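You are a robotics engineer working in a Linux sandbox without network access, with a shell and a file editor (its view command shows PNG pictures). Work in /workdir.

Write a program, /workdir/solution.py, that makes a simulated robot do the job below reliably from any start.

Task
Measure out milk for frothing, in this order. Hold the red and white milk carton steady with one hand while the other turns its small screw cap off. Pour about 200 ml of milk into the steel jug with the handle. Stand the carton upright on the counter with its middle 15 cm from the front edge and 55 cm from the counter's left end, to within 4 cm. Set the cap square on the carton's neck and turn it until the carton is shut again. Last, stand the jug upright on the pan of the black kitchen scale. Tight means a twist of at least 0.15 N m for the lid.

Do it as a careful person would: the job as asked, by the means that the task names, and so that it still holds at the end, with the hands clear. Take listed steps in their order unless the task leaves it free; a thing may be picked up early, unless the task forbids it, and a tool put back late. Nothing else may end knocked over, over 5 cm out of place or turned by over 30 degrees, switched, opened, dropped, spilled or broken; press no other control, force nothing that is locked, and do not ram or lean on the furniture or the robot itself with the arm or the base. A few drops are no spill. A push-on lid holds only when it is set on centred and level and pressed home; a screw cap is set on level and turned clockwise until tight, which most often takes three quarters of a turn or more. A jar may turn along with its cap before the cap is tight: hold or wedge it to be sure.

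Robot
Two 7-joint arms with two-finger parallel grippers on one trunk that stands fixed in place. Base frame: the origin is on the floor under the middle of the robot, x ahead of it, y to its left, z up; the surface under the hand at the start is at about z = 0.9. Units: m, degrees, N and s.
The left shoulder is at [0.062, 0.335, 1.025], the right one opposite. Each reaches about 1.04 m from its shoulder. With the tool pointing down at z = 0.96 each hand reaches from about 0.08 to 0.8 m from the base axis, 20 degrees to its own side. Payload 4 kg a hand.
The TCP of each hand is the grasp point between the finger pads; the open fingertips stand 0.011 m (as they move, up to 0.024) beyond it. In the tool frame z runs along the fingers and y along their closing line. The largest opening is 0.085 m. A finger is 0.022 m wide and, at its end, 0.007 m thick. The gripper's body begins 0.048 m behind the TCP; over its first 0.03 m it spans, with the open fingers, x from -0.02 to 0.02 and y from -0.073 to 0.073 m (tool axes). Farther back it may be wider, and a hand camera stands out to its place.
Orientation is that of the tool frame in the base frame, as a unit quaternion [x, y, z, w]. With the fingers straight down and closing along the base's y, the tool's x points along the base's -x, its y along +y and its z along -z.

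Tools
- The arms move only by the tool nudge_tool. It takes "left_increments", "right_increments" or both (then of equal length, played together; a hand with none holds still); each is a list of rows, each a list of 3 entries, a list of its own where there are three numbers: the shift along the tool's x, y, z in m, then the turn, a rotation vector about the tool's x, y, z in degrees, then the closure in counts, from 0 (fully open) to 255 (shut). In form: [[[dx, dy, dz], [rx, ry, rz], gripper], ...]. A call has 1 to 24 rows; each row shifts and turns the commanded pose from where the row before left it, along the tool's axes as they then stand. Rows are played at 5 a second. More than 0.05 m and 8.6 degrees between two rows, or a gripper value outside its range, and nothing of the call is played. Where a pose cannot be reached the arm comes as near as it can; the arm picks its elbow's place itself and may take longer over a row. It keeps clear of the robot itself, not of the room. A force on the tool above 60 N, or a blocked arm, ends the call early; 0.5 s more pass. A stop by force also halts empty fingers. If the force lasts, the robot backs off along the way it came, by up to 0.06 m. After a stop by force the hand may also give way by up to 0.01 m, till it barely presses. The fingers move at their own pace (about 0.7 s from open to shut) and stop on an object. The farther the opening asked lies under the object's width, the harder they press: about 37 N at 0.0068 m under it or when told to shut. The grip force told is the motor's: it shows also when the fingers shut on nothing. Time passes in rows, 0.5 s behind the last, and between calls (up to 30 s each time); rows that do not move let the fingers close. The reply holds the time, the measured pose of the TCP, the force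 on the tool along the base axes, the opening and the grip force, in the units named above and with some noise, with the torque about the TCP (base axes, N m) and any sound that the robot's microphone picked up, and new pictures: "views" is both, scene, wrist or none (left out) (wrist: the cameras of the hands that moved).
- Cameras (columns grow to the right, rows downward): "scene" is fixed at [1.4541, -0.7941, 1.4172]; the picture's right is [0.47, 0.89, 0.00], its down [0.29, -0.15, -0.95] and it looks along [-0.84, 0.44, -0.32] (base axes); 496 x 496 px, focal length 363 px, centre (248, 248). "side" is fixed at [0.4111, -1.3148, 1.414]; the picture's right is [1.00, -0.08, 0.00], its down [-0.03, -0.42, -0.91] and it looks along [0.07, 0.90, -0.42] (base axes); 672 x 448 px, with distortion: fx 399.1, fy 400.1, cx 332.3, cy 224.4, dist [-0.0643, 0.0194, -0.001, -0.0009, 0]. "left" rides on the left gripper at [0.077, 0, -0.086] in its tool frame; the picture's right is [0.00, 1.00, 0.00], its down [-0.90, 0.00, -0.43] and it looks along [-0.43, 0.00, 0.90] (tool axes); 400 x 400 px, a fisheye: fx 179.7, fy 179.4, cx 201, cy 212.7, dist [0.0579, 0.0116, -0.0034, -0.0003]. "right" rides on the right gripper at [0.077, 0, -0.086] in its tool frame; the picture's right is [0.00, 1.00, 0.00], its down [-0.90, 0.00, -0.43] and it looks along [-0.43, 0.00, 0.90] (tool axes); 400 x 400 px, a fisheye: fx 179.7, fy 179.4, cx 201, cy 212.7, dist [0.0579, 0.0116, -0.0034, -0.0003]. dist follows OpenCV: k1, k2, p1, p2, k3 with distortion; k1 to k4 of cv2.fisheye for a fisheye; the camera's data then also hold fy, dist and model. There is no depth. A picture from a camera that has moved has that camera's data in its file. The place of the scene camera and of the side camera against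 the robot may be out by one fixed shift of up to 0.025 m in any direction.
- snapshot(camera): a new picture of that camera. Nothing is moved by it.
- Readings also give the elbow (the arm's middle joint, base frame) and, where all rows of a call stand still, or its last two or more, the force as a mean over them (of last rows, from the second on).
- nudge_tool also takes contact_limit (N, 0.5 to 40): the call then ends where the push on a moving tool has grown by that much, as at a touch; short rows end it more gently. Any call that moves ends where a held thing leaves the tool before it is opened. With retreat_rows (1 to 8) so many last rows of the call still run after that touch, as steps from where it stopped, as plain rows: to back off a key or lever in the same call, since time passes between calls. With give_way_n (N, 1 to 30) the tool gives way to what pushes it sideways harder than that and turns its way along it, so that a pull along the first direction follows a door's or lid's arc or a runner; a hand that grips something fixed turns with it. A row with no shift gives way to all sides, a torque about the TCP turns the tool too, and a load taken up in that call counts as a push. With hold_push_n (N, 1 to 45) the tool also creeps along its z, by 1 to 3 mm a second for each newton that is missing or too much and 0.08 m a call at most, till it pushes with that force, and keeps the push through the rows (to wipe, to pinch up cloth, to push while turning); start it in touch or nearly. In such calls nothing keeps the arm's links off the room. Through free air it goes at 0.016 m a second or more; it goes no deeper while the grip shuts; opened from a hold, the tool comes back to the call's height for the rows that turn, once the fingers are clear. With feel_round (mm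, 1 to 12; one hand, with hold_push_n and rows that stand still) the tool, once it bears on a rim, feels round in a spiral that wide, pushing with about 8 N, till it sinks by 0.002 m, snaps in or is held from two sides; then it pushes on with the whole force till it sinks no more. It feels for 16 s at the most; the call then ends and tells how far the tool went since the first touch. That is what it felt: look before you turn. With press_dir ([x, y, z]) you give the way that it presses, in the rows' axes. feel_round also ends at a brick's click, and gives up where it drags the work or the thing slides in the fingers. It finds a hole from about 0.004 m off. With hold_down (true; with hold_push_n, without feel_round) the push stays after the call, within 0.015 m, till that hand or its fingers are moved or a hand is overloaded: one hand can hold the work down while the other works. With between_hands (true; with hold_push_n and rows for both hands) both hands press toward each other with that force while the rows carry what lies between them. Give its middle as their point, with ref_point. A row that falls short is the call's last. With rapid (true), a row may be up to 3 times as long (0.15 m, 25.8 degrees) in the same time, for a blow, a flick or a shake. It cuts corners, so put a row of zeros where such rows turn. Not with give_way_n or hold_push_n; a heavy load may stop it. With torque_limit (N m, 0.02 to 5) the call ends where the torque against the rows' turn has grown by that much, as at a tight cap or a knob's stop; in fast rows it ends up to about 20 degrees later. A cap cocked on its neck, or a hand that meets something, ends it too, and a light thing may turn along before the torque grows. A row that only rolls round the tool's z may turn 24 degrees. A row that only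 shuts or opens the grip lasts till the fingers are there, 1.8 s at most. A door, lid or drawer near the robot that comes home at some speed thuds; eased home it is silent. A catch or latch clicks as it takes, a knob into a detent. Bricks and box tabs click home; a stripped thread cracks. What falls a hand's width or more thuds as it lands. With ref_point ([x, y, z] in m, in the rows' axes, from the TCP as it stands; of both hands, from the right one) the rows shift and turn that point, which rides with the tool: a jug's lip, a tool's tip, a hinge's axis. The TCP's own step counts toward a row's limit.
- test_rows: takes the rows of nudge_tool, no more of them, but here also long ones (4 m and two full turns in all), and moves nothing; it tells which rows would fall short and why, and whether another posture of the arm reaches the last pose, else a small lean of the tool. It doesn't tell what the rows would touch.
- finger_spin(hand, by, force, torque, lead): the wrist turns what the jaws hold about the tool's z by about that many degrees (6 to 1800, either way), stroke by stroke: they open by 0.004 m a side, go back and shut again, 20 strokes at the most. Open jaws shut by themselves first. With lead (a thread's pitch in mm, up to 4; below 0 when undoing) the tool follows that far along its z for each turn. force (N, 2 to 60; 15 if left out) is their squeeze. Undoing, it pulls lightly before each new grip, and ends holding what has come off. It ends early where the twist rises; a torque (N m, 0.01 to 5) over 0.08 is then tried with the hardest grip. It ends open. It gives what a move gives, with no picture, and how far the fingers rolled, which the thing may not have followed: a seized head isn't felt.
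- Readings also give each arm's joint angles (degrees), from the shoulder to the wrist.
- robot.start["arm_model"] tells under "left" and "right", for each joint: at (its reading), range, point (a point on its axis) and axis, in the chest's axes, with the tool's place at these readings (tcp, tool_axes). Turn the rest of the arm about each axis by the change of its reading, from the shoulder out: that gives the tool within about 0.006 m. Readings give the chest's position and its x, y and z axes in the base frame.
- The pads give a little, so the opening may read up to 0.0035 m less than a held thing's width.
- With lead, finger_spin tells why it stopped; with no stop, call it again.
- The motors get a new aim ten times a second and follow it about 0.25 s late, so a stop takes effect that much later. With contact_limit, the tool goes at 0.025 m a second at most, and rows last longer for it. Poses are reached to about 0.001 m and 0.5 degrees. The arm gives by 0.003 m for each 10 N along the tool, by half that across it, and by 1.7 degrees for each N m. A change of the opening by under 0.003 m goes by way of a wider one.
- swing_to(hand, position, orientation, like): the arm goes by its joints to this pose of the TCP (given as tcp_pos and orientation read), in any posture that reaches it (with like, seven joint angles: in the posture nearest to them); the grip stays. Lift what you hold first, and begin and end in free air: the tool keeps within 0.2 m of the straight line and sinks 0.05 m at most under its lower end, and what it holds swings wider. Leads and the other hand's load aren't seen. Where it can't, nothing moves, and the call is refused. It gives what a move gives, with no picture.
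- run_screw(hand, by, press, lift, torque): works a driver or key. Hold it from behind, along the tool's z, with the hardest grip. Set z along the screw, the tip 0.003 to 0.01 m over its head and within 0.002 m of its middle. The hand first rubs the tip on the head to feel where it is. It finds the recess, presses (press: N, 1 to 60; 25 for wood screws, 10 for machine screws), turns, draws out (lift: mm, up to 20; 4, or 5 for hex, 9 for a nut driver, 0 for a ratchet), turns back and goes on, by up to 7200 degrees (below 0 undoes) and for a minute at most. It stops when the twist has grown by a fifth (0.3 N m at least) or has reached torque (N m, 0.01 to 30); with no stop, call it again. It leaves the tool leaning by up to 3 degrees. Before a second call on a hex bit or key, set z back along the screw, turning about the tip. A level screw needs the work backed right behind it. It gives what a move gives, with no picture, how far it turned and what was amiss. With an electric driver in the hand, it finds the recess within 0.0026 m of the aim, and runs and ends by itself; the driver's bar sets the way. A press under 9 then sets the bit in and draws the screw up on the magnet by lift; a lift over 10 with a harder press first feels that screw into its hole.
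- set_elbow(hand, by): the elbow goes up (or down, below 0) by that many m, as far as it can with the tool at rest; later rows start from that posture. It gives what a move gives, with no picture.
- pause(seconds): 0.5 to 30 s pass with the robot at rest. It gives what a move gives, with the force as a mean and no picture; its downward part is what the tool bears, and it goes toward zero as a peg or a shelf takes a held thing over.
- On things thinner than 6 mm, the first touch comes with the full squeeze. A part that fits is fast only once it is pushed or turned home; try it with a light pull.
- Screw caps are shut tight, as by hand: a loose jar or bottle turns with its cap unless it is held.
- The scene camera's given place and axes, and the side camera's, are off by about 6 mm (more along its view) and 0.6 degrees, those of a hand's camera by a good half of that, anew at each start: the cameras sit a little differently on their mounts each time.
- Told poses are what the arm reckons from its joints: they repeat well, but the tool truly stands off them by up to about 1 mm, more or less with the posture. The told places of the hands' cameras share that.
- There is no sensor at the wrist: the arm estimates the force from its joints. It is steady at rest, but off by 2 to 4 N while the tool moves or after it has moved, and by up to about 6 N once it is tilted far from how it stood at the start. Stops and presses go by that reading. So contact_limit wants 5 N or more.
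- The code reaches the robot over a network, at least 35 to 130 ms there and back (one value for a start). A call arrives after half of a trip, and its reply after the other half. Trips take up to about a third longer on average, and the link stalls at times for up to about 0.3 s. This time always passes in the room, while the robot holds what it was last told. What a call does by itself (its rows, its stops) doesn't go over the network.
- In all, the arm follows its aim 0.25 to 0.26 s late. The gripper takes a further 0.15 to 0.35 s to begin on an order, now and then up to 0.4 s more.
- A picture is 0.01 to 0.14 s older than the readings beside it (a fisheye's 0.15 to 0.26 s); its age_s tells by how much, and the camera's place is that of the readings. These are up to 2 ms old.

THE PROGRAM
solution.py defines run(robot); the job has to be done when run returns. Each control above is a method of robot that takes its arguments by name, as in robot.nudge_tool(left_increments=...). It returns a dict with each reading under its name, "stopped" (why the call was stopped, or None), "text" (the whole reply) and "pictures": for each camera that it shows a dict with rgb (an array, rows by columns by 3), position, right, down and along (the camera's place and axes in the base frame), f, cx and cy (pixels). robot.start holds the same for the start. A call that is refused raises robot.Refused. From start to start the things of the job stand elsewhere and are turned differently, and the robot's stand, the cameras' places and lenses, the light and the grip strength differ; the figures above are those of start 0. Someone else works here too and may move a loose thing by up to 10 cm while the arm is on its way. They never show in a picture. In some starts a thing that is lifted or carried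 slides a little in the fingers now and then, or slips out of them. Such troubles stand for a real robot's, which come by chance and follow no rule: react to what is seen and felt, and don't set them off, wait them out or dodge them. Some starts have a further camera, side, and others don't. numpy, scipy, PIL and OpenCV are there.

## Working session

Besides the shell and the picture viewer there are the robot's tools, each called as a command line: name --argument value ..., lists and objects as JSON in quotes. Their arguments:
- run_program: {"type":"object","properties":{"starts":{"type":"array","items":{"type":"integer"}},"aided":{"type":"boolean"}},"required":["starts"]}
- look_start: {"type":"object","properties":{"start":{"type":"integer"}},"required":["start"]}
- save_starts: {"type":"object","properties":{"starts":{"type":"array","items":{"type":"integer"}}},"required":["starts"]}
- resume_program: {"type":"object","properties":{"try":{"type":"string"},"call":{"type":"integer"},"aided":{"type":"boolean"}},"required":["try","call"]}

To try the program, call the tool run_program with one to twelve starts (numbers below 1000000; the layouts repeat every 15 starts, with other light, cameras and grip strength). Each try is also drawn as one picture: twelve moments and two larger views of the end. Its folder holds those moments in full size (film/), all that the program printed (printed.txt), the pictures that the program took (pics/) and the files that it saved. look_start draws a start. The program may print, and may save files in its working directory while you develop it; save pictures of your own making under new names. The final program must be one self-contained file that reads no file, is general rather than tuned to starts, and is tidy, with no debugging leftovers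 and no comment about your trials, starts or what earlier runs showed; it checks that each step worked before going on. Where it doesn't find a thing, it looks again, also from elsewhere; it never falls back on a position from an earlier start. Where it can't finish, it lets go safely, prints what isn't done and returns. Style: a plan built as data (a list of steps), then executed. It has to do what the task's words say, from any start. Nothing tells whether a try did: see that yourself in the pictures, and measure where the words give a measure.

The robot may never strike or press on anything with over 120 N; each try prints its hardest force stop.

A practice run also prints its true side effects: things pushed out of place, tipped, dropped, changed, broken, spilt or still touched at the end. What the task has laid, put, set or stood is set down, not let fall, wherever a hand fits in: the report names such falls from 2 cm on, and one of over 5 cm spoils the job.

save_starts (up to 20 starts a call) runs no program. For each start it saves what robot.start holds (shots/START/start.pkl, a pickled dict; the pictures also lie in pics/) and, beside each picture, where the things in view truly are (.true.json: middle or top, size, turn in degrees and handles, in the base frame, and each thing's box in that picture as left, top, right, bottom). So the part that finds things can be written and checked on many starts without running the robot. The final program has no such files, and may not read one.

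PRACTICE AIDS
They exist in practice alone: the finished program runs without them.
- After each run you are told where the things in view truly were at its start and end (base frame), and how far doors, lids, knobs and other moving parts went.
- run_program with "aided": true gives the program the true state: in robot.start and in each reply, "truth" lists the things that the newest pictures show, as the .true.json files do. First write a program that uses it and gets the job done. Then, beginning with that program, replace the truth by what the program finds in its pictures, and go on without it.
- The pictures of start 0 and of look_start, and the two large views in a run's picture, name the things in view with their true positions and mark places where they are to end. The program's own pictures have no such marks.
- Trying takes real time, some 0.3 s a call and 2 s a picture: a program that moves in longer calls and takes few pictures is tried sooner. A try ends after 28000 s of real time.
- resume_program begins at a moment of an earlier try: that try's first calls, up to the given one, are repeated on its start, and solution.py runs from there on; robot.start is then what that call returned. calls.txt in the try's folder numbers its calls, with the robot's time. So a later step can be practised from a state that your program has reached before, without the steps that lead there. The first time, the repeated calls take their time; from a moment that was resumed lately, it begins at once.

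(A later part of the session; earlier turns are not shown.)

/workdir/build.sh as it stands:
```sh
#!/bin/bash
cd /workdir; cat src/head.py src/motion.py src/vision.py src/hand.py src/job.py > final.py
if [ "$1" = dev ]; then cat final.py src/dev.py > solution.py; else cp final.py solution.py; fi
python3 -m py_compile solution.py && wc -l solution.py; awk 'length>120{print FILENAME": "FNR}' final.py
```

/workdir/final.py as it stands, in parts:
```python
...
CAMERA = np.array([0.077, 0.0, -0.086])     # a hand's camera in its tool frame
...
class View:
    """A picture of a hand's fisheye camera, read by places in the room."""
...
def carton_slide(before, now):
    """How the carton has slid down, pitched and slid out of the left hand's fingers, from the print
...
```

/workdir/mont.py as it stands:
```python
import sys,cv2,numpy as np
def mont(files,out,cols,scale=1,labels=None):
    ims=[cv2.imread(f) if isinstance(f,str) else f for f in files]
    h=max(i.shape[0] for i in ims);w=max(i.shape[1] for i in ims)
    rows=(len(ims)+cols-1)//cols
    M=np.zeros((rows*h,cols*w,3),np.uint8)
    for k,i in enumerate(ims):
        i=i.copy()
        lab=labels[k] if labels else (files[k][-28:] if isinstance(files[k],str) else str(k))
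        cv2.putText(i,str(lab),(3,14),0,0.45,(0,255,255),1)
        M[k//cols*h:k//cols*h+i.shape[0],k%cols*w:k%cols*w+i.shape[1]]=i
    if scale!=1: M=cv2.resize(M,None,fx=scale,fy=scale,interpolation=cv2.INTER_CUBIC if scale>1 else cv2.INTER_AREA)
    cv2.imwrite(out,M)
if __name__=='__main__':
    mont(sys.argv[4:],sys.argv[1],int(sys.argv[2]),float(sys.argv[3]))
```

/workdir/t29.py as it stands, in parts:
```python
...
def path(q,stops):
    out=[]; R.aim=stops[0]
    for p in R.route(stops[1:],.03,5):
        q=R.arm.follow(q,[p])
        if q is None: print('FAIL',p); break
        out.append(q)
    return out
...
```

```bash
cd /workdir; grep -E "BEFORE|AFTER|DOWN|FLIPPED|While" runs/028*/printed.txt | cut -c1-160; grep -n "turn_cap_over\|flips" runs/028*/printed.txt | head -24 | cut -c1-210
```

```text
BEFORE [([0.469, -0.41, 0.914], 97)]
AFTER [([0.468, -0.412, 0.914], 90)]
BEFORE [([0.466, -0.414, 0.916], 8)]
AFTER [([0.466, -0.415, 0.905], 0)]
DOWN [ 0.4666678  -0.41351419] [([0.466, -0.415, 0.905], 0)]
BEFORE [([0.467, -0.412, 0.915], 82)]
AFTER [([0.451, -0.429, 0.905], 180)]
BEFORE [([0.451, -0.438, 0.905], 180)]
AFTER [([0.451, -0.438, 0.905], 180)]
While trying to flip: the right hand did not get hold of the cap
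BEFORE [([0.451, -0.438, 0.905], 180)]
AFTER [([0.451, -0.438, 0.905], 180)]
BEFORE [([0.451, -0.435, 0.915], 97)]
AFTER [([0.45, -0.437, 0.914], 90)]
BEFORE [([0.449, -0.441, 0.915], 5)]
AFTER [([0.445, -0.442, 0.905], 0)]
DOWN [ 0.44540186 -0.44005692] [([0.445, -0.442, 0.905], 0)]
BEFORE [([0.446, -0.439, 0.914], 83)]
AFTER [([0.444, -0.439, 0.914], 90)]
BEFORE [([0.443, -0.445, 0.918], 170)]
AFTER [([0.444, -0.444, 0.905], 180)]
FLIPPED True [([0.444, -0.444, 0.905], 180)]
BEFORE [([0.446, -0.441, 0.915], 97)]
AFTER [([0.45, -0.446, 0.914], 90)]
BEFORE [([0.442, -0.445, 0.916], 7)]
AFTER [([0.449, -0.445, 0.905], 0)]
FLIPPED False [([0.449, -0.445, 0.905], 0)]
BEFORE [([0.45, -0.442, 0.914], 83)]
AFTER [([0.444, -0.44, 0.913], 90)]
BEFORE [([0.447, -0.447, 0.916], 177)]
AFTER [([0.447, -0.448, 0.905], 180)]
FLIPPED True [([0.447, -0.448, 0.905], 180)]
20:  538.3 flips.fly r (5s) P[0.3979,-0.4795,1.2681] J[-28,1,2,66,-8,100,28] F[1.1,0.3,-0.4] w0.0853 g0.1 E[0.06,-0.34,1.44] 
21:  snap 5 flips.find C[0.49,-0.276,1.016]135/0 J[0.536,0.042,0.955]45/0 L[0.469,-0.413,0.905]-11/180
22:  540.5 flips.fly r (3s) P[0.391,-0.4128,0.9738] J[-18,10,-5,110,1,61,13] F[0.3,-0.8,1.2] w0.0853 g0.1 E[0.13,-0.36,1.44] 
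23:  snap 6 flips.inspect C[0.49,-0.276,1.016]135/0 J[0.536,0.042,0.955]45/0 L[0.469,-0.413,0.905]-11/180
25:  snap 7 flips.cap_mouth_down C[0.49,-0.276,1.016]135/0 J[0.536,0.042,0.955]45/0 L[0.469,-0.413,0.905]-11/180
26:  543.4 flips.turn_cap_over r (4s) P[0.471,-0.4086,0.963] J[-11,25,-14,93,19,71,50] F[1.2,-1.6,1.0] w0.04 g0.0 E[0.23,-0.37,1.41] 
27:  545.4 flips.feel r (3s) P[0.4707,-0.407,0.9259] J[-10,28,-13,97,21,66,48] F[1.2,-1.4,1.8] w0.04 g0.0 E[0.25,-0.37,1.4] 
28:  546.5 flips.jaws r (2s) P[0.4708,-0.4072,0.9263] J[-10,28,-13,96,21,66,48] F[1.3,-1.5,2.6] w0.0266 g31.7 E[0.25,-0.37,1.4] 
29:  549.8 flips.carry r (6s) P[0.4593,-0.4262,0.9307] J[-81,53,-43,109,-38,57,135] F[-0.6,1.3,-0.9] w0.0266 g32.1 E[0.1,-0.66,1.28] 
30:  550.8 flips.feel r (1s) P[0.4599,-0.4265,0.9212] J[-81,55,-42,109,-38,56,136] F[-1.8,0.7,2.9] w0.0266 g31.6 E[0.11,-0.67,1.27] 
32:  552.0 flips.jaws r (2s) P[0.46,-0.4264,0.9204] J[-81,55,-42,109,-38,56,136] F[-2.1,1.5,-0.1] w0.0407 g0.1 E[0.11,-0.67,1.27] 
34:  555.1 flips.turn_cap_over r (4s) P[0.4715,-0.4086,0.9328] J[-10,27,-13,96,20,67,49] F[0.3,-1.8,0.3] w0.0407 g0.0 E[0.25,-0.37,1.4] 
35:  555.9 flips.feel r (1s) P[0.4704,-0.407,0.9288] J[-10,28,-13,96,20,67,49] F[1.0,-2.2,0.7] w0.0407 g0.0 E[0.25,-0.37,1.4] 
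36:  557.2 flips.jaws r (2s) P[0.4703,-0.4069,0.929] J[-10,27,-13,96,20,66,48] F[0.5,-2.1,2.1] w0.0266 g31.8 E[0.25,-0.37,1.4] 
37:  560.4 flips.carry r (6s) P[0.4599,-0.4269,0.9287] J[-79,52,-40,109,-40,59,137] F[-0.6,2.4,-1.1] w0.0266 g31.8 E[0.12,-0.66,1.29] 
38:  561.3 flips.feel r (2s) P[0.4595,-0.4262,0.9215] J[-79,53,-39,109,-40,57,138] F[-0.4,2.4,-1.3] w0.0266 g31.8 E[0.12,-0.66,1.28] 
40:  562.5 flips.jaws r (2s) P[0.4595,-0.4261,0.9215] J[-79,53,-39,109,-40,57,138] F[-0.4,2.4,-1.2] w0.04 g0.1 E[0.12,-0.66,1.28] 
42:  565.7 flips.turn_cap_over r (4s) P[0.4713,-0.4085,0.9331] J[-9,27,-11,96,19,66,50] F[0.0,-2.9,1.0] w0.04 g0.1 E[0.25,-0.36,1.4] 
43:  566.6 flips.back_off r (2s) P[0.4772,-0.3947,0.9801] J[-8,25,-12,90,18,75,51] F[-0.4,-1.2,-0.4] w0.04 g0.0 E[0.23,-0.36,1.41] 
44:  569.4 flips.fly r (4s) P[0.391,-0.4121,0.9751] J[-15,9,-1,110,1,60,13] F[0.8,-0.4,0.6] w0.04 g0.0 E[0.12,-0.35,1.44] 
45:  snap 8 flips.inspect C[0.49,-0.276,1.016]135/0 J[0.536,0.042,0.955]45/0 L[0.466,-0.415,0.905]-37/0
47:  snap 9 flips.cap_mouth_down C[0.49,-0.276,1.016]135/0 J[0.536,0.042,0.955]45/0 L[0.466,-0.415,0.905]-37/0
49:  570.3 flips.fly r (1s) P[0.389,-0.4127,0.9751] J[-15,9,-1,111,0,60,14] F[0.9,0.1,0.6] w0.04 g0.0 E[0.12,-0.35,1.44] 
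50:  snap 10 flips.inspect C[0.49,-0.276,1.016]135/0 J[0.536,0.042,0.955]45/0 L[0.466,-0.415,0.905]-37/0
```

```bash
cd /workdir && ./build.sh && rm -rf src_bak_029 && cp -r src src_bak_029 && grep -c "truth\|pickle\|open(" solution.py; python3 -m pyflakes solution.py 2>&1 | head
```

```text
1097 solution.py
0
python3.13: No module named pyflakes
```

run_program --starts '[50,51,52,53,54,55,56,57,58,59,60,61]'

```text
start 50: the program ran to its end; ended at 341 s after 173 calls; force stops 0; side effects: none; picture: runs/029_start50/film.png
truly, at the start (base frame, m): milk carton middle [0.524, -0.27, 1.016], turned 44.0 degrees; steel milk jug middle [0.489, -0.12, 0.955], turned 179.0 degrees; counter front strip top [0.48, -0.4, 0.9], turned -90.0 degrees; kitchen scale pan top [0.768, 0.103, 0.918], turned -90.0 degrees; lid middle [0.524, -0.27, 1.131], turned 44.0 degrees
truly, at the end (base frame, m): milk carton middle [0.507, -0.299, 1.016], turned 45.0 degrees; steel milk jug middle [0.77, 0.112, 0.973], turned 60.0 degrees; counter front strip top [0.48, -0.4, 0.9], turned -90.0 degrees; kitchen scale pan top [0.768, 0.103, 0.918], turned -90.0 degrees; lid middle [0.507, -0.299, 1.131], turned -44.0 degrees; pump switch middle [0.704, -0.546, 0.948], turned to 90.0 degrees (shut 0.0, open 90.0); right tray key middle [0.705, -0.502, 0.942], slid to -0.0 (shut 0.0, open 0.002); middle tray key middle [0.705, -0.458, 0.942], slid to -0.0 (shut 0.0, open 0.002)
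truly, parts that move: kitchen scale tare button slides from 0 (shut) to 2 (open) mm: -0 at the start, -0 to -0 on the way, -0 at the end; left tray key slides from 0 (shut) to 2 (open) mm: -0 at the start, -0 to -0 on the way, -0 at the end; middle tray key slides from 0 (shut) to 2 (open) mm: -0 at the start, -0 to -0 on the way, -0 at the end; ice key slides from 0 (shut) to 2 (open) mm: -0 at the start, -0 to -0 on the way, -0 at the end; right tray key slides from 0 (shut) to 2 (open) mm: -0 at the start, -0 to -0 on the way, -0 at the end; cold water key slides from 0 (shut) to 2 (open) mm: -0 at the start, -0 to -0 on the way, -0 at the end; pump switch turns from 0 (shut) to 90 (open) degrees: 90 at the start, 90 to 90 on the way, 90 at the end; hot tap key slides from 0 (shut) to 2 (open) mm: -0 at the start, -0 to -0 on the way, -0 at the end
The jug holds about 213 ml.
The job is done.

start 51: the program ran to its end; ended at 491 s after 249 calls; force stops 0; side effects: none; picture: runs/029_start51/film.png
truly, at the start (base frame, m): milk carton middle [0.573, -0.297, 1.016], turned -89.0 degrees; steel milk jug middle [0.51, 0.04, 0.955], turned -167.0 degrees; counter front strip top [0.53, -0.4, 0.9], turned -90.0 degrees; kitchen scale pan top [0.818, 0.104, 0.918], turned -90.0 degrees; lid middle [0.573, -0.297, 1.131], turned -89.0 degrees
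truly, at the end (base frame, m): milk carton middle [0.556, -0.301, 1.016], turned -45.0 degrees; steel milk jug middle [0.818, 0.112, 0.973], turned 68.0 degrees; counter front strip top [0.53, -0.4, 0.9], turned -90.0 degrees; kitchen scale pan top [0.818, 0.104, 0.918], turned -90.0 degrees; lid middle [0.556, -0.301, 1.131], turned -137.0 degrees
truly, parts that move: left tray key slides from 0 (shut) to 2 (open) mm: -0 at the start, -0 to -0 on the way, -0 at the end; middle tray key slides from 0 (shut) to 2 (open) mm: -0 at the start, -0 to -0 on the way, -0 at the end; ice key slides from 0 (shut) to 2 (open) mm: -0 at the start, -0 to -0 on the way, -0 at the end; right tray key slides from 0 (shut) to 2 (open) mm: -0 at the start, -0 to -0 on the way, -0 at the end; cold water key slides from 0 (shut) to 2 (open) mm: -0 at the start, -0 to -0 on the way, -0 at the end; pump switch turns from 0 (shut) to 90 (open) degrees: 90 at the start, 90 to 90 on the way, 90 at the end; hot tap key slides from 0 (shut) to 2 (open) mm: -0 at the start, -0 to -0 on the way, -0 at the end; kitchen scale tare button slides from 0 (shut) to 2 (open) mm: -0 at the start, -0 to -0 on the way, -0 at the end
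While trying to pour the milk into the jug: the carton has shifted in the fingers
The jug holds about 191 ml.
While trying to stand the jug on the scale: the jug has slid in the fingers
The job is done.

start 52: the program ran to its end; ended at 484 s after 249 calls; force stops 0; side effects: none; picture: runs/029_start52/film.png
truly, at the start (base frame, m): milk carton middle [0.55, -0.317, 1.016], turned -150.0 degrees; steel milk jug middle [0.545, 0.033, 0.955], turned -47.0 degrees; counter front strip top [0.53, -0.35, 0.9], turned -90.0 degrees; kitchen scale pan top [0.818, 0.201, 0.918], turned -90.0 degrees; lid middle [0.55, -0.317, 1.131], turned -150.0 degrees
truly, at the end (base frame, m): milk carton middle [0.556, -0.248, 1.016], turned -135.0 degrees; steel milk jug middle [0.818, 0.212, 0.973], turned 63.0 degrees; counter front strip top [0.53, -0.35, 0.9], turned -90.0 degrees; kitchen scale pan top [0.818, 0.201, 0.918], turned -90.0 degrees; lid middle [0.556, -0.248, 1.131], turned 138.0 degrees
truly, parts that move: left tray key slides from 0 (shut) to 2 (open) mm: -0 at the start, -0 to -0 on the way, -0 at the end; middle tray key slides from 0 (shut) to 2 (open) mm: -0 at the start, -0 to -0 on the way, -0 at the end; right tray key slides from 0 (shut) to 2 (open) mm: -0 at the start, -0 to -0 on the way, -0 at the end; ice key slides from 0 (shut) to 2 (open) mm: -0 at the start, -0 to -0 on the way, -0 at the end; pump switch turns from 0 (shut) to 90 (open) degrees: 90 at the start, 90 to 90 on the way, 90 at the end; cold water key slides from 0 (shut) to 2 (open) mm: -0 at the start, -0 to -0 on the way, -0 at the end; hot tap key slides from 0 (shut) to 2 (open) mm: -0 at the start, -0 to -0 on the way, -0 at the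 end; soda key slides from 0 (shut) to 2 (open) mm: -0 at the start, -0 to -0 on the way, -0 at the end
While trying to stand the carton at its place: the carton has shifted in the fingers
While trying to stand the carton at its place: the left hand did not get hold of the carton
The jug holds about 205 ml.
The job is done.

start 53: the program ran to its end; ended at 349 s after 170 calls; force stops 0; side effects: none; picture: runs/029_start53/film.png
truly, at the start (base frame, m): milk carton middle [0.505, -0.27, 1.016], turned 12.0 degrees; steel milk jug middle [0.515, 0.148, 0.955], turned 27.0 degrees; counter front strip top [0.48, -0.3, 0.9], turned -90.0 degrees; kitchen scale pan top [0.768, 0.192, 0.918], turned -90.0 degrees; lid middle [0.505, -0.27, 1.131], turned 12.0 degrees; kitchen scale tare button middle [0.664, 0.137, 0.919], slid to -0.0 (shut 0.0, open 0.002)
truly, at the end (base frame, m): milk carton middle [0.504, -0.201, 1.016], turned 45.0 degrees; steel milk jug middle [0.769, 0.202, 0.973], turned 61.0 degrees; counter front strip top [0.48, -0.3, 0.9], turned -90.0 degrees; kitchen scale pan top [0.768, 0.192, 0.918], turned -90.0 degrees; lid middle [0.504, -0.201, 1.131], turned -42.0 degrees; ice cube middle [0.706, -0.604, 0.996], turned 28.0 degrees; pump switch middle [0.704, -0.446, 0.948], turned to 90.0 degrees (shut 0.0, open 90.0)
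truly, parts that move: kitchen scale tare button slides from 0 (shut) to 2 (open) mm: -0 at the start, -0 to -0 on the way, -0 at the end; left tray key slides from 0 (shut) to 2 (open) mm: -0 at the start, -0 to -0 on the way, -0 at the end; middle tray key slides from 0 (shut) to 2 (open) mm: -0 at the start, -0 to -0 on the way, -0 at the end; right tray key slides from 0 (shut) to 2 (open) mm: -0 at the start, -0 to -0 on the way, -0 at the end; ice key slides from 0 (shut) to 2 (open) mm: -0 at the start, -0 to -0 on the way, -0 at the end; pump switch turns from 0 (shut) to 90 (open) degrees: 90 at the start, 90 to 90 on the way, 90 at the end; cold water key slides from 0 (shut) to 2 (open) mm: -0 at the start, -0 to -0 on the way, -0 at the end; hot tap key slides from 0 (shut) to 2 (open) mm: -0 at the start, -0 to -0 on the way, -0 at the end
The jug holds about 211 ml.
The job is done.

start 54: the program ran to its end; ended at 348 s after 171 calls; force stops 0; side effects: none; picture: runs/029_start54/film.png
truly, at the start (base frame, m): milk carton middle [0.496, -0.271, 1.016], turned -2.0 degrees; steel milk jug middle [0.453, -0.008, 0.955], turned -24.0 degrees; counter front strip top [0.48, -0.3, 0.9], turned -90.0 degrees; kitchen scale pan top [0.768, 0.26, 0.918], turned -90.0 degrees; lid middle [0.496, -0.271, 1.131], turned -2.0 degrees; cup lid middle [0.67, 0.08, 0.906], turned -75.0 degrees
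truly, at the end (base frame, m): milk carton middle [0.505, -0.195, 1.016], turned -45.0 degrees; steel milk jug middle [0.771, 0.27, 0.973], turned 61.0 degrees; counter front strip top [0.48, -0.3, 0.9], turned -90.0 degrees; kitchen scale pan top [0.768, 0.26, 0.918], turned -90.0 degrees; lid middle [0.505, -0.195, 1.131], turned -136.0 degrees; pump switch middle [0.704, -0.446, 0.948], turned to 90.0 degrees (shut 0.0, open 90.0)
truly, parts that move: left tray key slides from 0 (shut) to 2 (open) mm: -0 at the start, -0 to -0 on the way, -0 at the end; middle tray key slides from 0 (shut) to 2 (open) mm: -0 at the start, -0 to -0 on the way, -0 at the end; right tray key slides from 0 (shut) to 2 (open) mm: -0 at the start, -0 to -0 on the way, -0 at the end; ice key slides from 0 (shut) to 2 (open) mm: -0 at the start, -0 to -0 on the way, -0 at the end; pump switch turns from 0 (shut) to 90 (open) degrees: 90 at the start, 90 to 90 on the way, 90 at the end; cold water key slides from 0 (shut) to 2 (open) mm: -0 at the start, -0 to -0 on the way, -0 at the end; hot tap key slides from 0 (shut) to 2 (open) mm: -0 at the start, -0 to -0 on the way, -0 at the end; soda key slides from 0 (shut) to 2 (open) mm: -0 at the start, -0 to -0 on the way, -0 at the end
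The jug holds about 205 ml.
The job is done.

start 55: the program ran to its end; ended at 463 s after 239 calls; force stops 0; side effects: none; picture: runs/029_start55/film.png
truly, at the start (base frame, m): milk carton middle [0.489, -0.304, 1.016], turned 17.0 degrees; steel milk jug middle [0.43, 0.056, 0.955], turned -103.0 degrees; counter front strip top [0.48, -0.4, 0.9], turned -90.0 degrees; kitchen scale pan top [0.768, 0.145, 0.918], turned -90.0 degrees; lid middle [0.489, -0.304, 1.131], turned 17.0 degrees
truly, at the end (base frame, m): milk carton middle [0.51, -0.298, 1.016], turned 45.0 degrees; steel milk jug middle [0.767, 0.156, 0.973], turned 62.0 degrees; counter front strip top [0.48, -0.4, 0.9], turned -90.0 degrees; kitchen scale pan top [0.768, 0.145, 0.918], turned -90.0 degrees; lid middle [0.51, -0.298, 1.131], turned -40.0 degrees; pump switch middle [0.704, -0.546, 0.948], turned to 90.0 degrees (shut 0.0, open 90.0); right tray key middle [0.705, -0.502, 0.942], slid to -0.0 (shut 0.0, open 0.002); middle tray key middle [0.705, -0.458, 0.942], slid to -0.0 (shut 0.0, open 0.002)
truly, parts that move: kitchen scale tare button slides from 0 (shut) to 2 (open) mm: -0 at the start, -0 to -0 on the way, -0 at the end; left tray key slides from 0 (shut) to 2 (open) mm: -0 at the start, -0 to -0 on the way, -0 at the end; middle tray key slides from 0 (shut) to 2 (open) mm: -0 at the start, -0 to -0 on the way, -0 at the end; ice key slides from 0 (shut) to 2 (open) mm: -0 at the start, -0 to -0 on the way, -0 at the end; right tray key slides from 0 (shut) to 2 (open) mm: -0 at the start, -0 to -0 on the way, -0 at the end; cold water key slides from 0 (shut) to 2 (open) mm: -0 at the start, -0 to -0 on the way, -0 at the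 end; pump switch turns from 0 (shut) to 90 (open) degrees: 90 at the start, 90 to 90 on the way, 90 at the end; hot tap key slides from 0 (shut) to 2 (open) mm: -0 at the start, -0 to -0 on the way, -0 at the end
While trying to pour the milk into the jug: the carton has shifted in the fingers
The jug holds about 201 ml.
The job is done.

start 56: the program ran to its end; ended at 352 s after 172 calls; force stops 0; side effects: none; picture: runs/029_start56/film.png
truly, at the start (base frame, m): milk carton middle [0.522, -0.202, 1.016], turned 86.0 degrees; steel milk jug middle [0.423, -0.002, 0.955], turned 122.0 degrees; counter front strip top [0.48, -0.35, 0.9], turned -90.0 degrees; kitchen scale pan top [0.748, 0.18, 0.918], turned -90.0 degrees; lid middle [0.522, -0.202, 1.131], turned 86.0 degrees; kitchen scale tare button middle [0.644, 0.125, 0.919], slid to -0.0 (shut 0.0, open 0.002)
truly, at the end (base frame, m): milk carton middle [0.504, -0.254, 1.016], turned 45.0 degrees; steel milk jug middle [0.748, 0.19, 0.973], turned 61.0 degrees; counter front strip top [0.48, -0.35, 0.9], turned -90.0 degrees; kitchen scale pan top [0.748, 0.18, 0.918], turned -90.0 degrees; lid middle [0.504, -0.254, 1.131], turned -43.0 degrees; pump switch middle [0.704, -0.496, 0.948], turned to 90.0 degrees (shut 0.0, open 90.0); ice cube middle [0.706, -0.654, 0.996], turned 28.0 degrees; right tray key middle [0.705, -0.452, 0.942], slid to -0.0 (shut 0.0, open 0.002)
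truly, parts that move: kitchen scale tare button slides from 0 (shut) to 2 (open) mm: -0 at the start, -0 to -0 on the way, -0 at the end; left tray key slides from 0 (shut) to 2 (open) mm: -0 at the start, -0 to -0 on the way, -0 at the end; middle tray key slides from 0 (shut) to 2 (open) mm: -0 at the start, -0 to -0 on the way, -0 at the end; ice key slides from 0 (shut) to 2 (open) mm: -0 at the start, -0 to -0 on the way, -0 at the end; right tray key slides from 0 (shut) to 2 (open) mm: -0 at the start, -0 to -0 on the way, -0 at the end; cold water key slides from 0 (shut) to 2 (open) mm: -0 at the start, -0 to -0 on the way, -0 at the end; pump switch turns from 0 (shut) to 90 (open) degrees: 90 at the start, 90 to 90 on the way, 90 at the end; hot tap key slides from 0 (shut) to 2 (open) mm: -0 at the start, -0 to -0 on the way, -0 at the end
The jug holds about 206 ml.
The job is done.

start 57: the program ran to its end; ended at 345 s after 172 calls; force stops 0; side effects: none; picture: runs/029_start57/film.png
truly, at the start (base frame, m): milk carton middle [0.581, -0.285, 1.016], turned 45.0 degrees; steel milk jug middle [0.574, 0.092, 0.955], turned 86.0 degrees; counter front strip top [0.53, -0.35, 0.9], turned -90.0 degrees; kitchen scale pan top [0.841, 0.18, 0.918], turned -90.0 degrees; lid middle [0.581, -0.285, 1.131], turned 45.0 degrees
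truly, at the end (base frame, m): milk carton middle [0.552, -0.256, 1.016], turned 45.0 degrees; steel milk jug middle [0.84, 0.193, 0.973], turned 60.0 degrees; counter front strip top [0.53, -0.35, 0.9], turned -90.0 degrees; kitchen scale pan top [0.841, 0.18, 0.918], turned -90.0 degrees; lid middle [0.552, -0.256, 1.131], turned -44.0 degrees
truly, parts that move: left tray key slides from 0 (shut) to 2 (open) mm: -0 at the start, -0 to -0 on the way, -0 at the end; middle tray key slides from 0 (shut) to 2 (open) mm: -0 at the start, -0 to -0 on the way, -0 at the end; ice key slides from 0 (shut) to 2 (open) mm: -0 at the start, -0 to -0 on the way, -0 at the end; right tray key slides from 0 (shut) to 2 (open) mm: -0 at the start, -0 to -0 on the way, -0 at the end; cold water key slides from 0 (shut) to 2 (open) mm: -0 at the start, -0 to -0 on the way, -0 at the end; pump switch turns from 0 (shut) to 90 (open) degrees: 90 at the start, 90 to 90 on the way, 90 at the end; hot tap key slides from 0 (shut) to 2 (open) mm: -0 at the start, -0 to -0 on the way, -0 at the end; soda key slides from 0 (shut) to 2 (open) mm: -0 at the start, -0 to -0 on the way, -0 at the end
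The jug holds about 202 ml.
The job is done.

start 58: the program ran to its end; ended at 341 s after 172 calls; force stops 0; side effects: none; picture: runs/029_start58/film.png
truly, at the start (base frame, m): milk carton middle [0.582, -0.4, 1.016], turned -112.0 degrees; steel milk jug middle [0.479, -0.001, 0.955], turned -21.0 degrees; counter front strip top [0.53, -0.4, 0.9], turned -90.0 degrees; kitchen scale pan top [0.818, 0.096, 0.918], turned -90.0 degrees; lid middle [0.582, -0.4, 1.131], turned -112.0 degrees
truly, at the end (base frame, m): milk carton middle [0.56, -0.3, 1.016], turned -134.0 degrees; steel milk jug middle [0.819, 0.105, 0.973], turned 61.0 degrees; counter front strip top [0.53, -0.4, 0.9], turned -90.0 degrees; kitchen scale pan top [0.818, 0.096, 0.918], turned -90.0 degrees; lid middle [0.56, -0.3, 1.131], turned 138.0 degrees
truly, parts that move: left tray key slides from 0 (shut) to 2 (open) mm: -0 at the start, -0 to -0 on the way, -0 at the end; middle tray key slides from 0 (shut) to 2 (open) mm: -0 at the start, -0 to -0 on the way, -0 at the end; right tray key slides from 0 (shut) to 2 (open) mm: -0 at the start, -0 to -0 on the way, -0 at the end; pump switch turns from 0 (shut) to 90 (open) degrees: 90 at the start, 90 to 90 on the way, 90 at the end; ice key slides from 0 (shut) to 2 (open) mm: -0 at the start, -0 to -0 on the way, -0 at the end; cold water key slides from 0 (shut) to 2 (open) mm: -0 at the start, -0 to -0 on the way, -0 at the end; hot tap key slides from 0 (shut) to 2 (open) mm: -0 at the start, -0 to -0 on the way, -0 at the end; soda key slides from 0 (shut) to 2 (open) mm: -0 at the start, -0 to -0 on the way, -0 at the end
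The jug holds about 207 ml.
The job is done.

start 59: the program ran to its end; ended at 425 s after 202 calls; force stops 0; side effects: none; picture: runs/029_start59/film.png
truly, at the start (base frame, m): milk carton middle [0.545, -0.42, 1.016], turned -49.0 degrees; steel milk jug middle [0.522, 0.028, 0.955], turned 146.0 degrees; counter front strip top [0.53, -0.4, 0.9], turned -90.0 degrees; kitchen scale pan top [0.818, 0.146, 0.918], turned -90.0 degrees; lid middle [0.545, -0.42, 1.131], turned -49.0 degrees
truly, at the end (base frame, m): milk carton middle [0.559, -0.306, 1.016], turned -45.0 degrees; steel milk jug middle [0.814, 0.158, 0.973], turned 71.0 degrees; counter front strip top [0.53, -0.4, 0.9], turned -90.0 degrees; kitchen scale pan top [0.818, 0.146, 0.918], turned -90.0 degrees; lid middle [0.559, -0.306, 1.131], turned -137.0 degrees
truly, parts that move: left tray key slides from 0 (shut) to 2 (open) mm: -0 at the start, -0 to -0 on the way, -0 at the end; middle tray key slides from 0 (shut) to 2 (open) mm: -0 at the start, -0 to -0 on the way, -0 at the end; right tray key slides from 0 (shut) to 2 (open) mm: -0 at the start, -0 to -0 on the way, -0 at the end; pump switch turns from 0 (shut) to 90 (open) degrees: 90 at the start, 90 to 90 on the way, 90 at the end; ice key slides from 0 (shut) to 2 (open) mm: -0 at the start, -0 to -0 on the way, -0 at the end; cold water key slides from 0 (shut) to 2 (open) mm: -0 at the start, -0 to -0 on the way, -0 at the end; hot tap key slides from 0 (shut) to 2 (open) mm: -0 at the start, -0 to -0 on the way, -0 at the end; soda key slides from 0 (shut) to 2 (open) mm: -0 at the start, -0 to -0 on the way, -0 at the end
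While trying to stand the jug ready: the jug is not where it was
The jug holds about 188 ml.
The job is done.

start 60: the program ran to its end; ended at 478 s after 243 calls; force stops 0; side effects: none; picture: runs/029_start60/film.png
truly, at the start (base frame, m): milk carton middle [0.505, -0.229, 1.016], turned 162.0 degrees; steel milk jug middle [0.495, 0.219, 0.955], turned -141.0 degrees; counter front strip top [0.48, -0.3, 0.9], turned -90.0 degrees; kitchen scale pan top [0.768, 0.26, 0.918], turned -90.0 degrees; lid middle [0.505, -0.229, 1.131], turned 162.0 degrees
truly, at the end (base frame, m): milk carton middle [0.506, -0.206, 1.016], turned 135.0 degrees; steel milk jug middle [0.772, 0.272, 0.973], turned 62.0 degrees; counter front strip top [0.48, -0.3, 0.9], turned -90.0 degrees; kitchen scale pan top [0.768, 0.26, 0.918], turned -90.0 degrees; lid middle [0.506, -0.206, 1.131], turned 43.0 degrees; ice cube middle [0.706, -0.604, 0.996], turned 28.0 degrees; pump switch middle [0.704, -0.446, 0.948], turned to 90.0 degrees (shut 0.0, open 90.0)
truly, parts that move: left tray key slides from 0 (shut) to 2 (open) mm: -0 at the start, -0 to -0 on the way, -0 at the end; middle tray key slides from 0 (shut) to 2 (open) mm: -0 at the start, -0 to -0 on the way, -0 at the end; right tray key slides from 0 (shut) to 2 (open) mm: -0 at the start, -0 to -0 on the way, -0 at the end; ice key slides from 0 (shut) to 2 (open) mm: -0 at the start, -0 to -0 on the way, -0 at the end; cold water key slides from 0 (shut) to 2 (open) mm: -0 at the start, -0 to -0 on the way, -0 at the end; pump switch turns from 0 (shut) to 90 (open) degrees: 90 at the start, 90 to 90 on the way, 90 at the end; hot tap key slides from 0 (shut) to 2 (open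) mm: -0 at the start, -0 to -0 on the way, -0 at the end; soda key slides from 0 (shut) to 2 (open) mm: -0 at the start, -0 to -0 on the way, -0 at the end
While trying to pour the milk into the jug: the carton has shifted in the fingers
The jug holds about 196 ml.
The job is done.

start 61: the program ran to its end; ended at 352 s after 172 calls; force stops 0; side effects: none; picture: runs/029_start61/film.png
truly, at the start (base frame, m): milk carton middle [0.521, -0.415, 1.016], turned -138.0 degrees; steel milk jug middle [0.509, 0.088, 0.955], turned 109.0 degrees; counter front strip top [0.48, -0.4, 0.9], turned -90.0 degrees; kitchen scale pan top [0.768, 0.099, 0.918], turned -90.0 degrees; lid middle [0.521, -0.415, 1.131], turned -138.0 degrees; kitchen scale tare button middle [0.664, 0.044, 0.919], slid to -0.0 (shut 0.0, open 0.002)
truly, at the end (base frame, m): milk carton middle [0.506, -0.294, 1.016], turned -135.0 degrees; steel milk jug middle [0.773, 0.112, 0.973], turned 60.0 degrees; counter front strip top [0.48, -0.4, 0.9], turned -90.0 degrees; kitchen scale pan top [0.768, 0.099, 0.918], turned -90.0 degrees; lid middle [0.506, -0.294, 1.131], turned 137.0 degrees; pump switch middle [0.704, -0.546, 0.948], turned to 90.0 degrees (shut 0.0, open 90.0); right tray key middle [0.705, -0.502, 0.942], slid to -0.0 (shut 0.0, open 0.002); middle tray key middle [0.705, -0.458, 0.942], slid to -0.0 (shut 0.0, open 0.002)
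truly, parts that move: kitchen scale tare button slides from 0 (shut) to 2 (open) mm: -0 at the start, -0 to -0 on the way, -0 at the end; left tray key slides from 0 (shut) to 2 (open) mm: -0 at the start, -0 to -0 on the way, -0 at the end; middle tray key slides from 0 (shut) to 2 (open) mm: -0 at the start, -0 to -0 on the way, -0 at the end; right tray key slides from 0 (shut) to 2 (open) mm: -0 at the start, -0 to -0 on the way, -0 at the end; pump switch turns from 0 (shut) to 90 (open) degrees: 90 at the start, 90 to 90 on the way, 90 at the end; ice key slides from 0 (shut) to 2 (open) mm: -0 at the start, -0 to -0 on the way, -0 at the end; cold water key slides from 0 (shut) to 2 (open) mm: -0 at the start, -0 to -0 on the way, -0 at the end; hot tap key slides from 0 (shut) to 2 (open) mm: -0 at the start, -0 to -0 on the way, -0 at the end
The jug holds about 216 ml.
The job is done.
```

```bash
cd /workdir && cat t34.py; python3 t34.py 'runs/029*' | cut -c1-200
```

```text
# scale displays from the program's own pictures (clean runs), plus the printed lines
import sys,glob,json,numpy as np
from PIL import Image
sys.path.insert(0,'src')
from cam import *
from mont import mont
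def pan(n):
    for k in (n%15,n%15+15):
        for f in glob.glob(f'shots/{k}/pics/*.true.json'):
            T=json.load(open(f)); T=T if isinstance(T,list) else T.get('things',T.get('truth'))
            for t in T:
                if t['name']=='kitchen scale pan': return np.array(t['top'])
ims=[];labs=[]
for d in sorted(glob.glob(sys.argv[1]),key=lambda d:int(d.split('start')[1])):
    n=int(d.split('start')[1]); P=pan(n); best=None
    for f in sorted(glob.glob(d+'/pics/*_right.json'),key=lambda f:int(f.split('/')[-1].split('_')[0])):
        c=json.load(open(f))
        if np.linalg.norm(np.array(c['position'])-[P[0]-.14,P[1]-.04,1.2])<.04: best=f,c
    print(d[5:],' | '.join(l.strip().replace('While trying to ','') for l in open(d+'/printed.txt') if l.strip()))
    if not best: print('   no display picture'); continue
    f,c=best; c={k:np.array(v) if isinstance(v,list) else v for k,v in c.items()}; c['rgb']=np.array(Image.open(f[:-5]+'.png').convert('RGB'))
    ims.append(plane(c,P+[-0.095,0,0],[0,-1,0],[-1,0,0],0.08,0.0007)[50:160]); labs.append(d[5:])
mont(ims,'v/a.png',4,1,labs)
029_start50 The jug holds about 213 ml. | The job is done.
029_start51 pour the milk into the jug: the carton has shifted in the fingers | The jug holds about 191 ml. | stand the jug on the scale: the jug has slid in the fingers | The job is done.
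029_start52 stand the carton at its place: the carton has shifted in the fingers | stand the carton at its place: the left hand did not get hold of the carton | The jug holds about 205 ml. | The job i
029_start53 The jug holds about 211 ml. | The job is done.
029_start54 The jug holds about 205 ml. | The job is done.
029_start55 pour the milk into the jug: the carton has shifted in the fingers | The jug holds about 201 ml. | The job is done.
029_start56 The jug holds about 206 ml. | The job is done.
029_start57 The jug holds about 202 ml. | The job is done.
029_start58 The jug holds about 207 ml. | The job is done.
029_start59 stand the jug ready: the jug is not where it was | The jug holds about 188 ml. | The job is done.
029_start60 pour the milk into the jug: the carton has shifted in the fingers | The jug holds about 196 ml. | The job is done.
029_start61 The jug holds about 216 ml. | The job is done.
```

View /workdir/v/a.png

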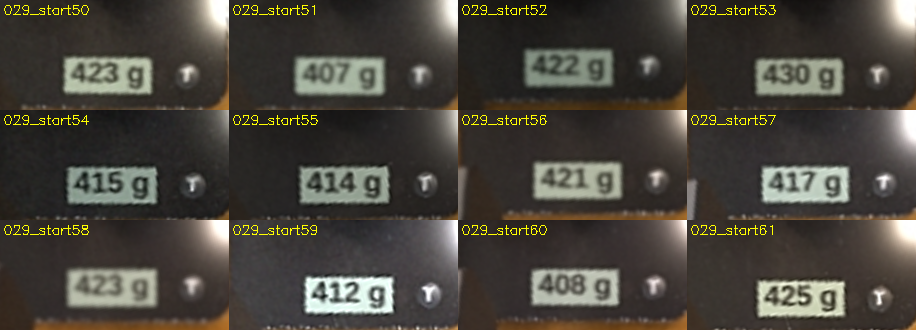

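View /workdir/runs/029_start52/film.png

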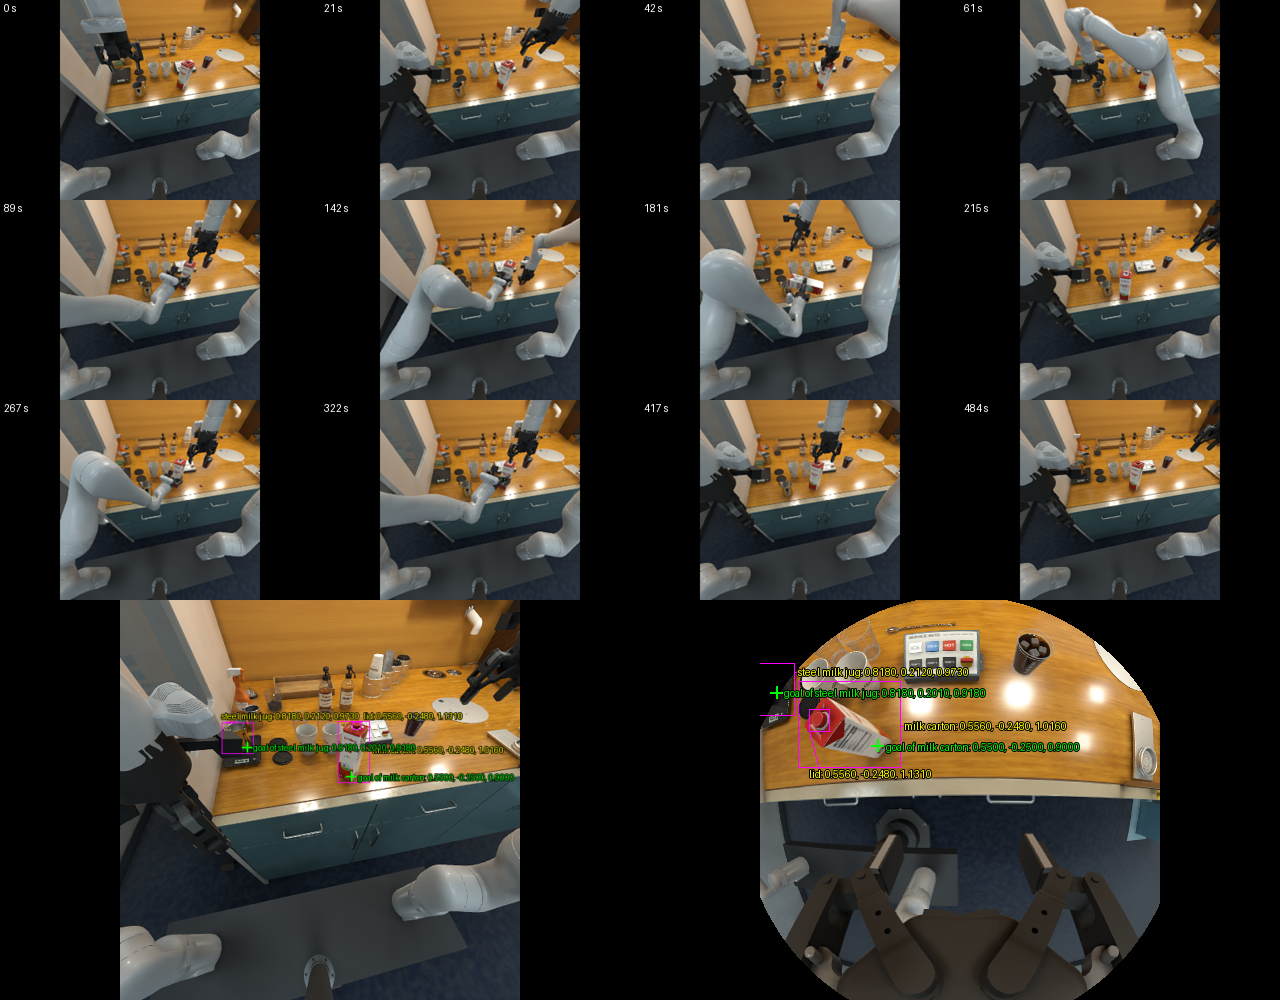

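```bash
cd /workdir && ls runs/029_start52; sed -n '75,150p' runs/029_start52/calls.txt | awk '{printf "%s:%s:%s  ", $1,$2,substr($4,1,5)}'; echo; ls runs/029_start52/pics | grep png | tr '\n' ' '
```

```text
calls.txt
film
film.png
pics
printed.txt
solution.py
75:159.6:snaps  76:160.1:snaps  77:162.2:nudge  78:162.3:snaps  79:162.8:snaps  80:164.5:nudge  81:164.7:snaps  82:165.2:snaps  83:167.3:nudge  84:167.4:snaps  85:168.0:snaps  86:169.9:nudge  87:170.0:snaps  88:172.6:nudge  89:172.7:snaps  90:175.1:nudge  91:175.2:snaps  92:181.1:nudge  93:183.9:nudge  94:188.3:nudge  95:188.4:snaps  96:189.0:snaps  97:190.5:nudge  98:193.7:nudge  99:194.7:nudge  100:196.2:nudge  101:197.6:nudge  102:198.4:nudge  103:201.8:nudge  104:202.6:nudge  105:204.0:nudge  106:206.1:nudge  107:215.4:swing  108:218.2:nudge  109:218.3:snaps  110:221.2:nudge  111:221.3:snaps  112:225.1:nudge  113:227.0:nudge  114:228.0:nudge  115:229.4:nudge  116:230.8:nudge  117:232.2:nudge  118:233.7:nudge  119:235.9:nudge  120:238.2:nudge  121:239.6:nudge  122:241.7:nudge  123:241.8:snaps  124:242.6:nudge  125:242.8:snaps  126:252.6:swing  127:252.7:snaps  128:254.1:nudge  129:254.2:snaps  130:257.4:nudge  131:259.3:nudge  132:259.4:snaps  133:259.6:snaps  134:262.6:nudge  135:262.8:snaps  136:265.5:nudge  137:267.4:nudge  138:268.4:nudge  139:269.2:nudge  140:271.4:nudge  141:273.1:nudge  142:273.9:nudge  143:276.0:nudge  144:276.9:nudge  145:278.2:nudge  146:279.6:nudge  147:288.5:swing  148:291.1:nudge  149:291.2:snaps  150:292.2:nudge  
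000_left.png 000_right.png 000_scene.png 000_side.png 006_right.png 008_right.png 011_right.png 013_right.png 015_right.png 018_right.png 021_right.png 023_right.png 026_right.png 037_right.png 040_right.png 042_right.png 045_right.png 057_right.png 060_right.png 063_right.png 065_right.png 069_left.png 071_right.png 072_right.png 084_right.png 087_right.png 089_left.png 091_left.png 093_left.png 094_right.png 097_left.png 098_right.png 100_left.png 101_right.png 103_left.png 104_right.png 107_left.png 109_left.png 111_left.png 116_left.png 117_left.png 133_right.png 135_right.png 149_right.png 151_right.png 154_right.png 156_right.png 159_left.png 160_left.png 162_left.png 178_right.png 180_right.png 182_right.png 193_right.png 195_right.png 198_right.png 200_right.png 203_left.png 204_left.png 206_left.png 213_left.png 215_right.png 217_right.png 219_right.png 221_right.png 222_right.png 233_right.png 234_right.png 242_right.png 245_right.png 246_left.png 248_right.png 250_right.png 261_left.png 275_right.png 285_right.png 
```

```bash
cd /workdir && sed -n '126,147p' runs/029_start52/calls.txt; cat > src/x5.py <<'E'

def run(robot):
    r = robot.start
    print({k: v for k, v in r.items() if k.startswith('left_')}); print(r.get('text', '')[-600:])
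    r = robot.snapshot(camera='left'); print([t for t in r['truth'] if 'carton' in t['name']])
    r = robot.pause(seconds=1.0); print({k: v for k, v in r.items() if k in ('left_width', 'left_grasp_force')})
E
./build.sh >/dev/null; cat src/x5.py >> solution.py; python3 - <<'E'
import sys; sys.path.insert(0,'src')
from mont import mont
import numpy as np
from PIL import Image
n=['111','116','117','159','160','162','203','206']
mont([np.array(Image.open(f'runs/029_start52/pics/{k}_left.png').convert('RGB')) for k in n],'v/a.png',4,.7,n)
E
```

```text
126 252.6 s swing_to
127 252.7 s snapshot
128 254.1 s nudge_tool
129 254.2 s snapshot
130 257.4 s nudge_tool
131 259.3 s nudge_tool
132 259.4 s snapshot
133 259.6 s snapshot
134 262.6 s nudge_tool
135 262.8 s snapshot
136 265.5 s nudge_tool
137 267.4 s nudge_tool
138 268.4 s nudge_tool
139 269.2 s nudge_tool
140 271.4 s nudge_tool
141 273.1 s nudge_tool
142 273.9 s nudge_tool
143 276.0 s nudge_tool
144 276.9 s nudge_tool
145 278.2 s nudge_tool
146 279.6 s nudge_tool
147 288.5 s swing_to
```

View /workdir/v/a.png

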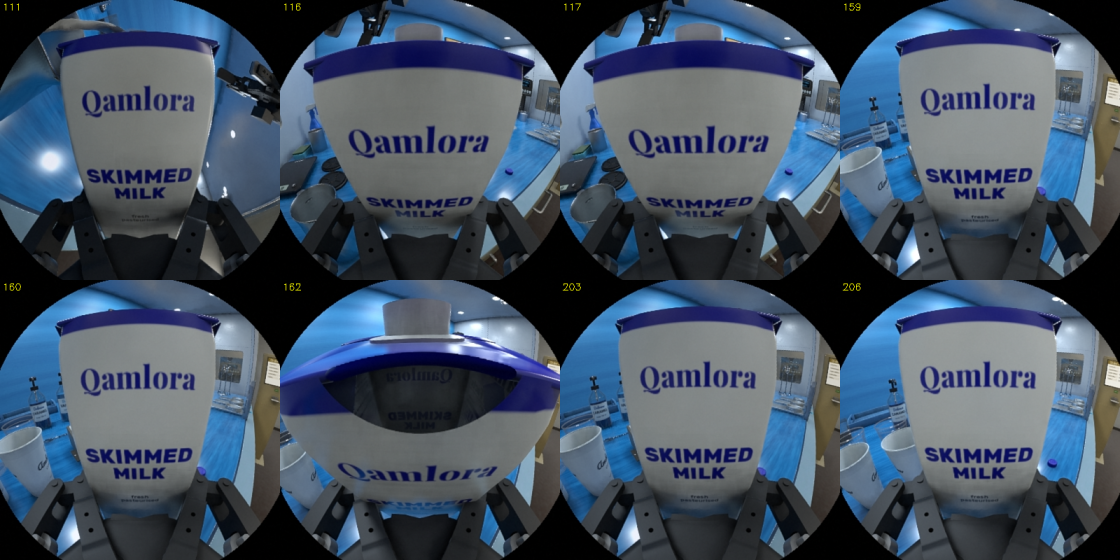

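```bash
cd /workdir && cat > t37.py <<'E'
import sys,glob,json,numpy as np
from PIL import Image
exec(open('final.py').read())
def view(f):
    c=json.load(open(f[:-4]+'.json')); c['rgb']=np.array(Image.open(f).convert('RGB'))
    v=View(c)
    # tool frame from the camera's mounting
    v.position=CAMERA.copy(); v.axes=np.array([[0,1,0],[-.9026,0,-.4305],[-.4305,0,.9026]])
    return v
if __name__=='__main__':
    d='runs/029_start52/pics/'
    for a,b in (('069','111'),('069','116'),('069','117'),('159','160'),('159','162'),('203','206')):
        print(a,b,np.round(carton_slide(view(d+a+'_left.png'),view(d+b+'_left.png')),4))
E
python3 t37.py; cat runs/029_start52/pics/162_left.json | head -c 700; grep -h "carton_slide" runs/02[0-5]*/printed.txt | awk '{d=$3*1000;p=$4;o=$5*1000;q=$6; if (q<0.85 || p>4 || p<-4 || d>10) print d,p,o,q}' | head -60
```

```text
069 111 [0.     0.     0.     0.9935]
069 116 [ 5.00000e-03  1.00221e+01 -2.40000e-03  9.05000e-01]
069 117 [ 5.00000e-03  1.00417e+01 -2.40000e-03  9.06000e-01]
159 160 [0. 0. 0. 1.]
159 162 [ 0.0172 -0.315   0.0014  0.6157]
203 206 [0.     0.     0.     0.9996]
{"position": [0.4963, -0.1865, 1.1221], "right": [-0.7089, -0.7054, -0.001], "down": [-0.3042, 0.307, -0.9018], "along": [0.6364, -0.6389, -0.4321], "f": 179.7, "cx": 201.0, "cy": 212.7, "fy": 179.4, "dist": [0.0579, 0.0116, -0.0034, -0.0003], "model": "fisheye", "age_s": 0.215}5.9 17.4919 -0.3 0.7617
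5.2 17.3397 -0.2 0.7972
16.4 17.462 -0.2 0.5871
15 17.9118 -0.5 0.5854
26.6 -1.8573 0 0.8823
3.7 5.9009 9.5 0.7728
3.9 5.436 9.6 0.7768
11 20.7333 13.1 0.8505
10.5 20.8283 12.9 0.8513
27 2.443 12.2 0.9021
29.9 -0.0104 11.1 0.904
23.3 16.7488 0.4 0.5481
23.1 16.7472 0.6 0.5449
19.3 17.4053 -0.9 0.5431
26.7 14.692 0.8 0.5498
4.1 -5.5473 0 0.9672
7 15.9751 1.4 0.7434
6.6 16.0893 1.3 0.7498
```

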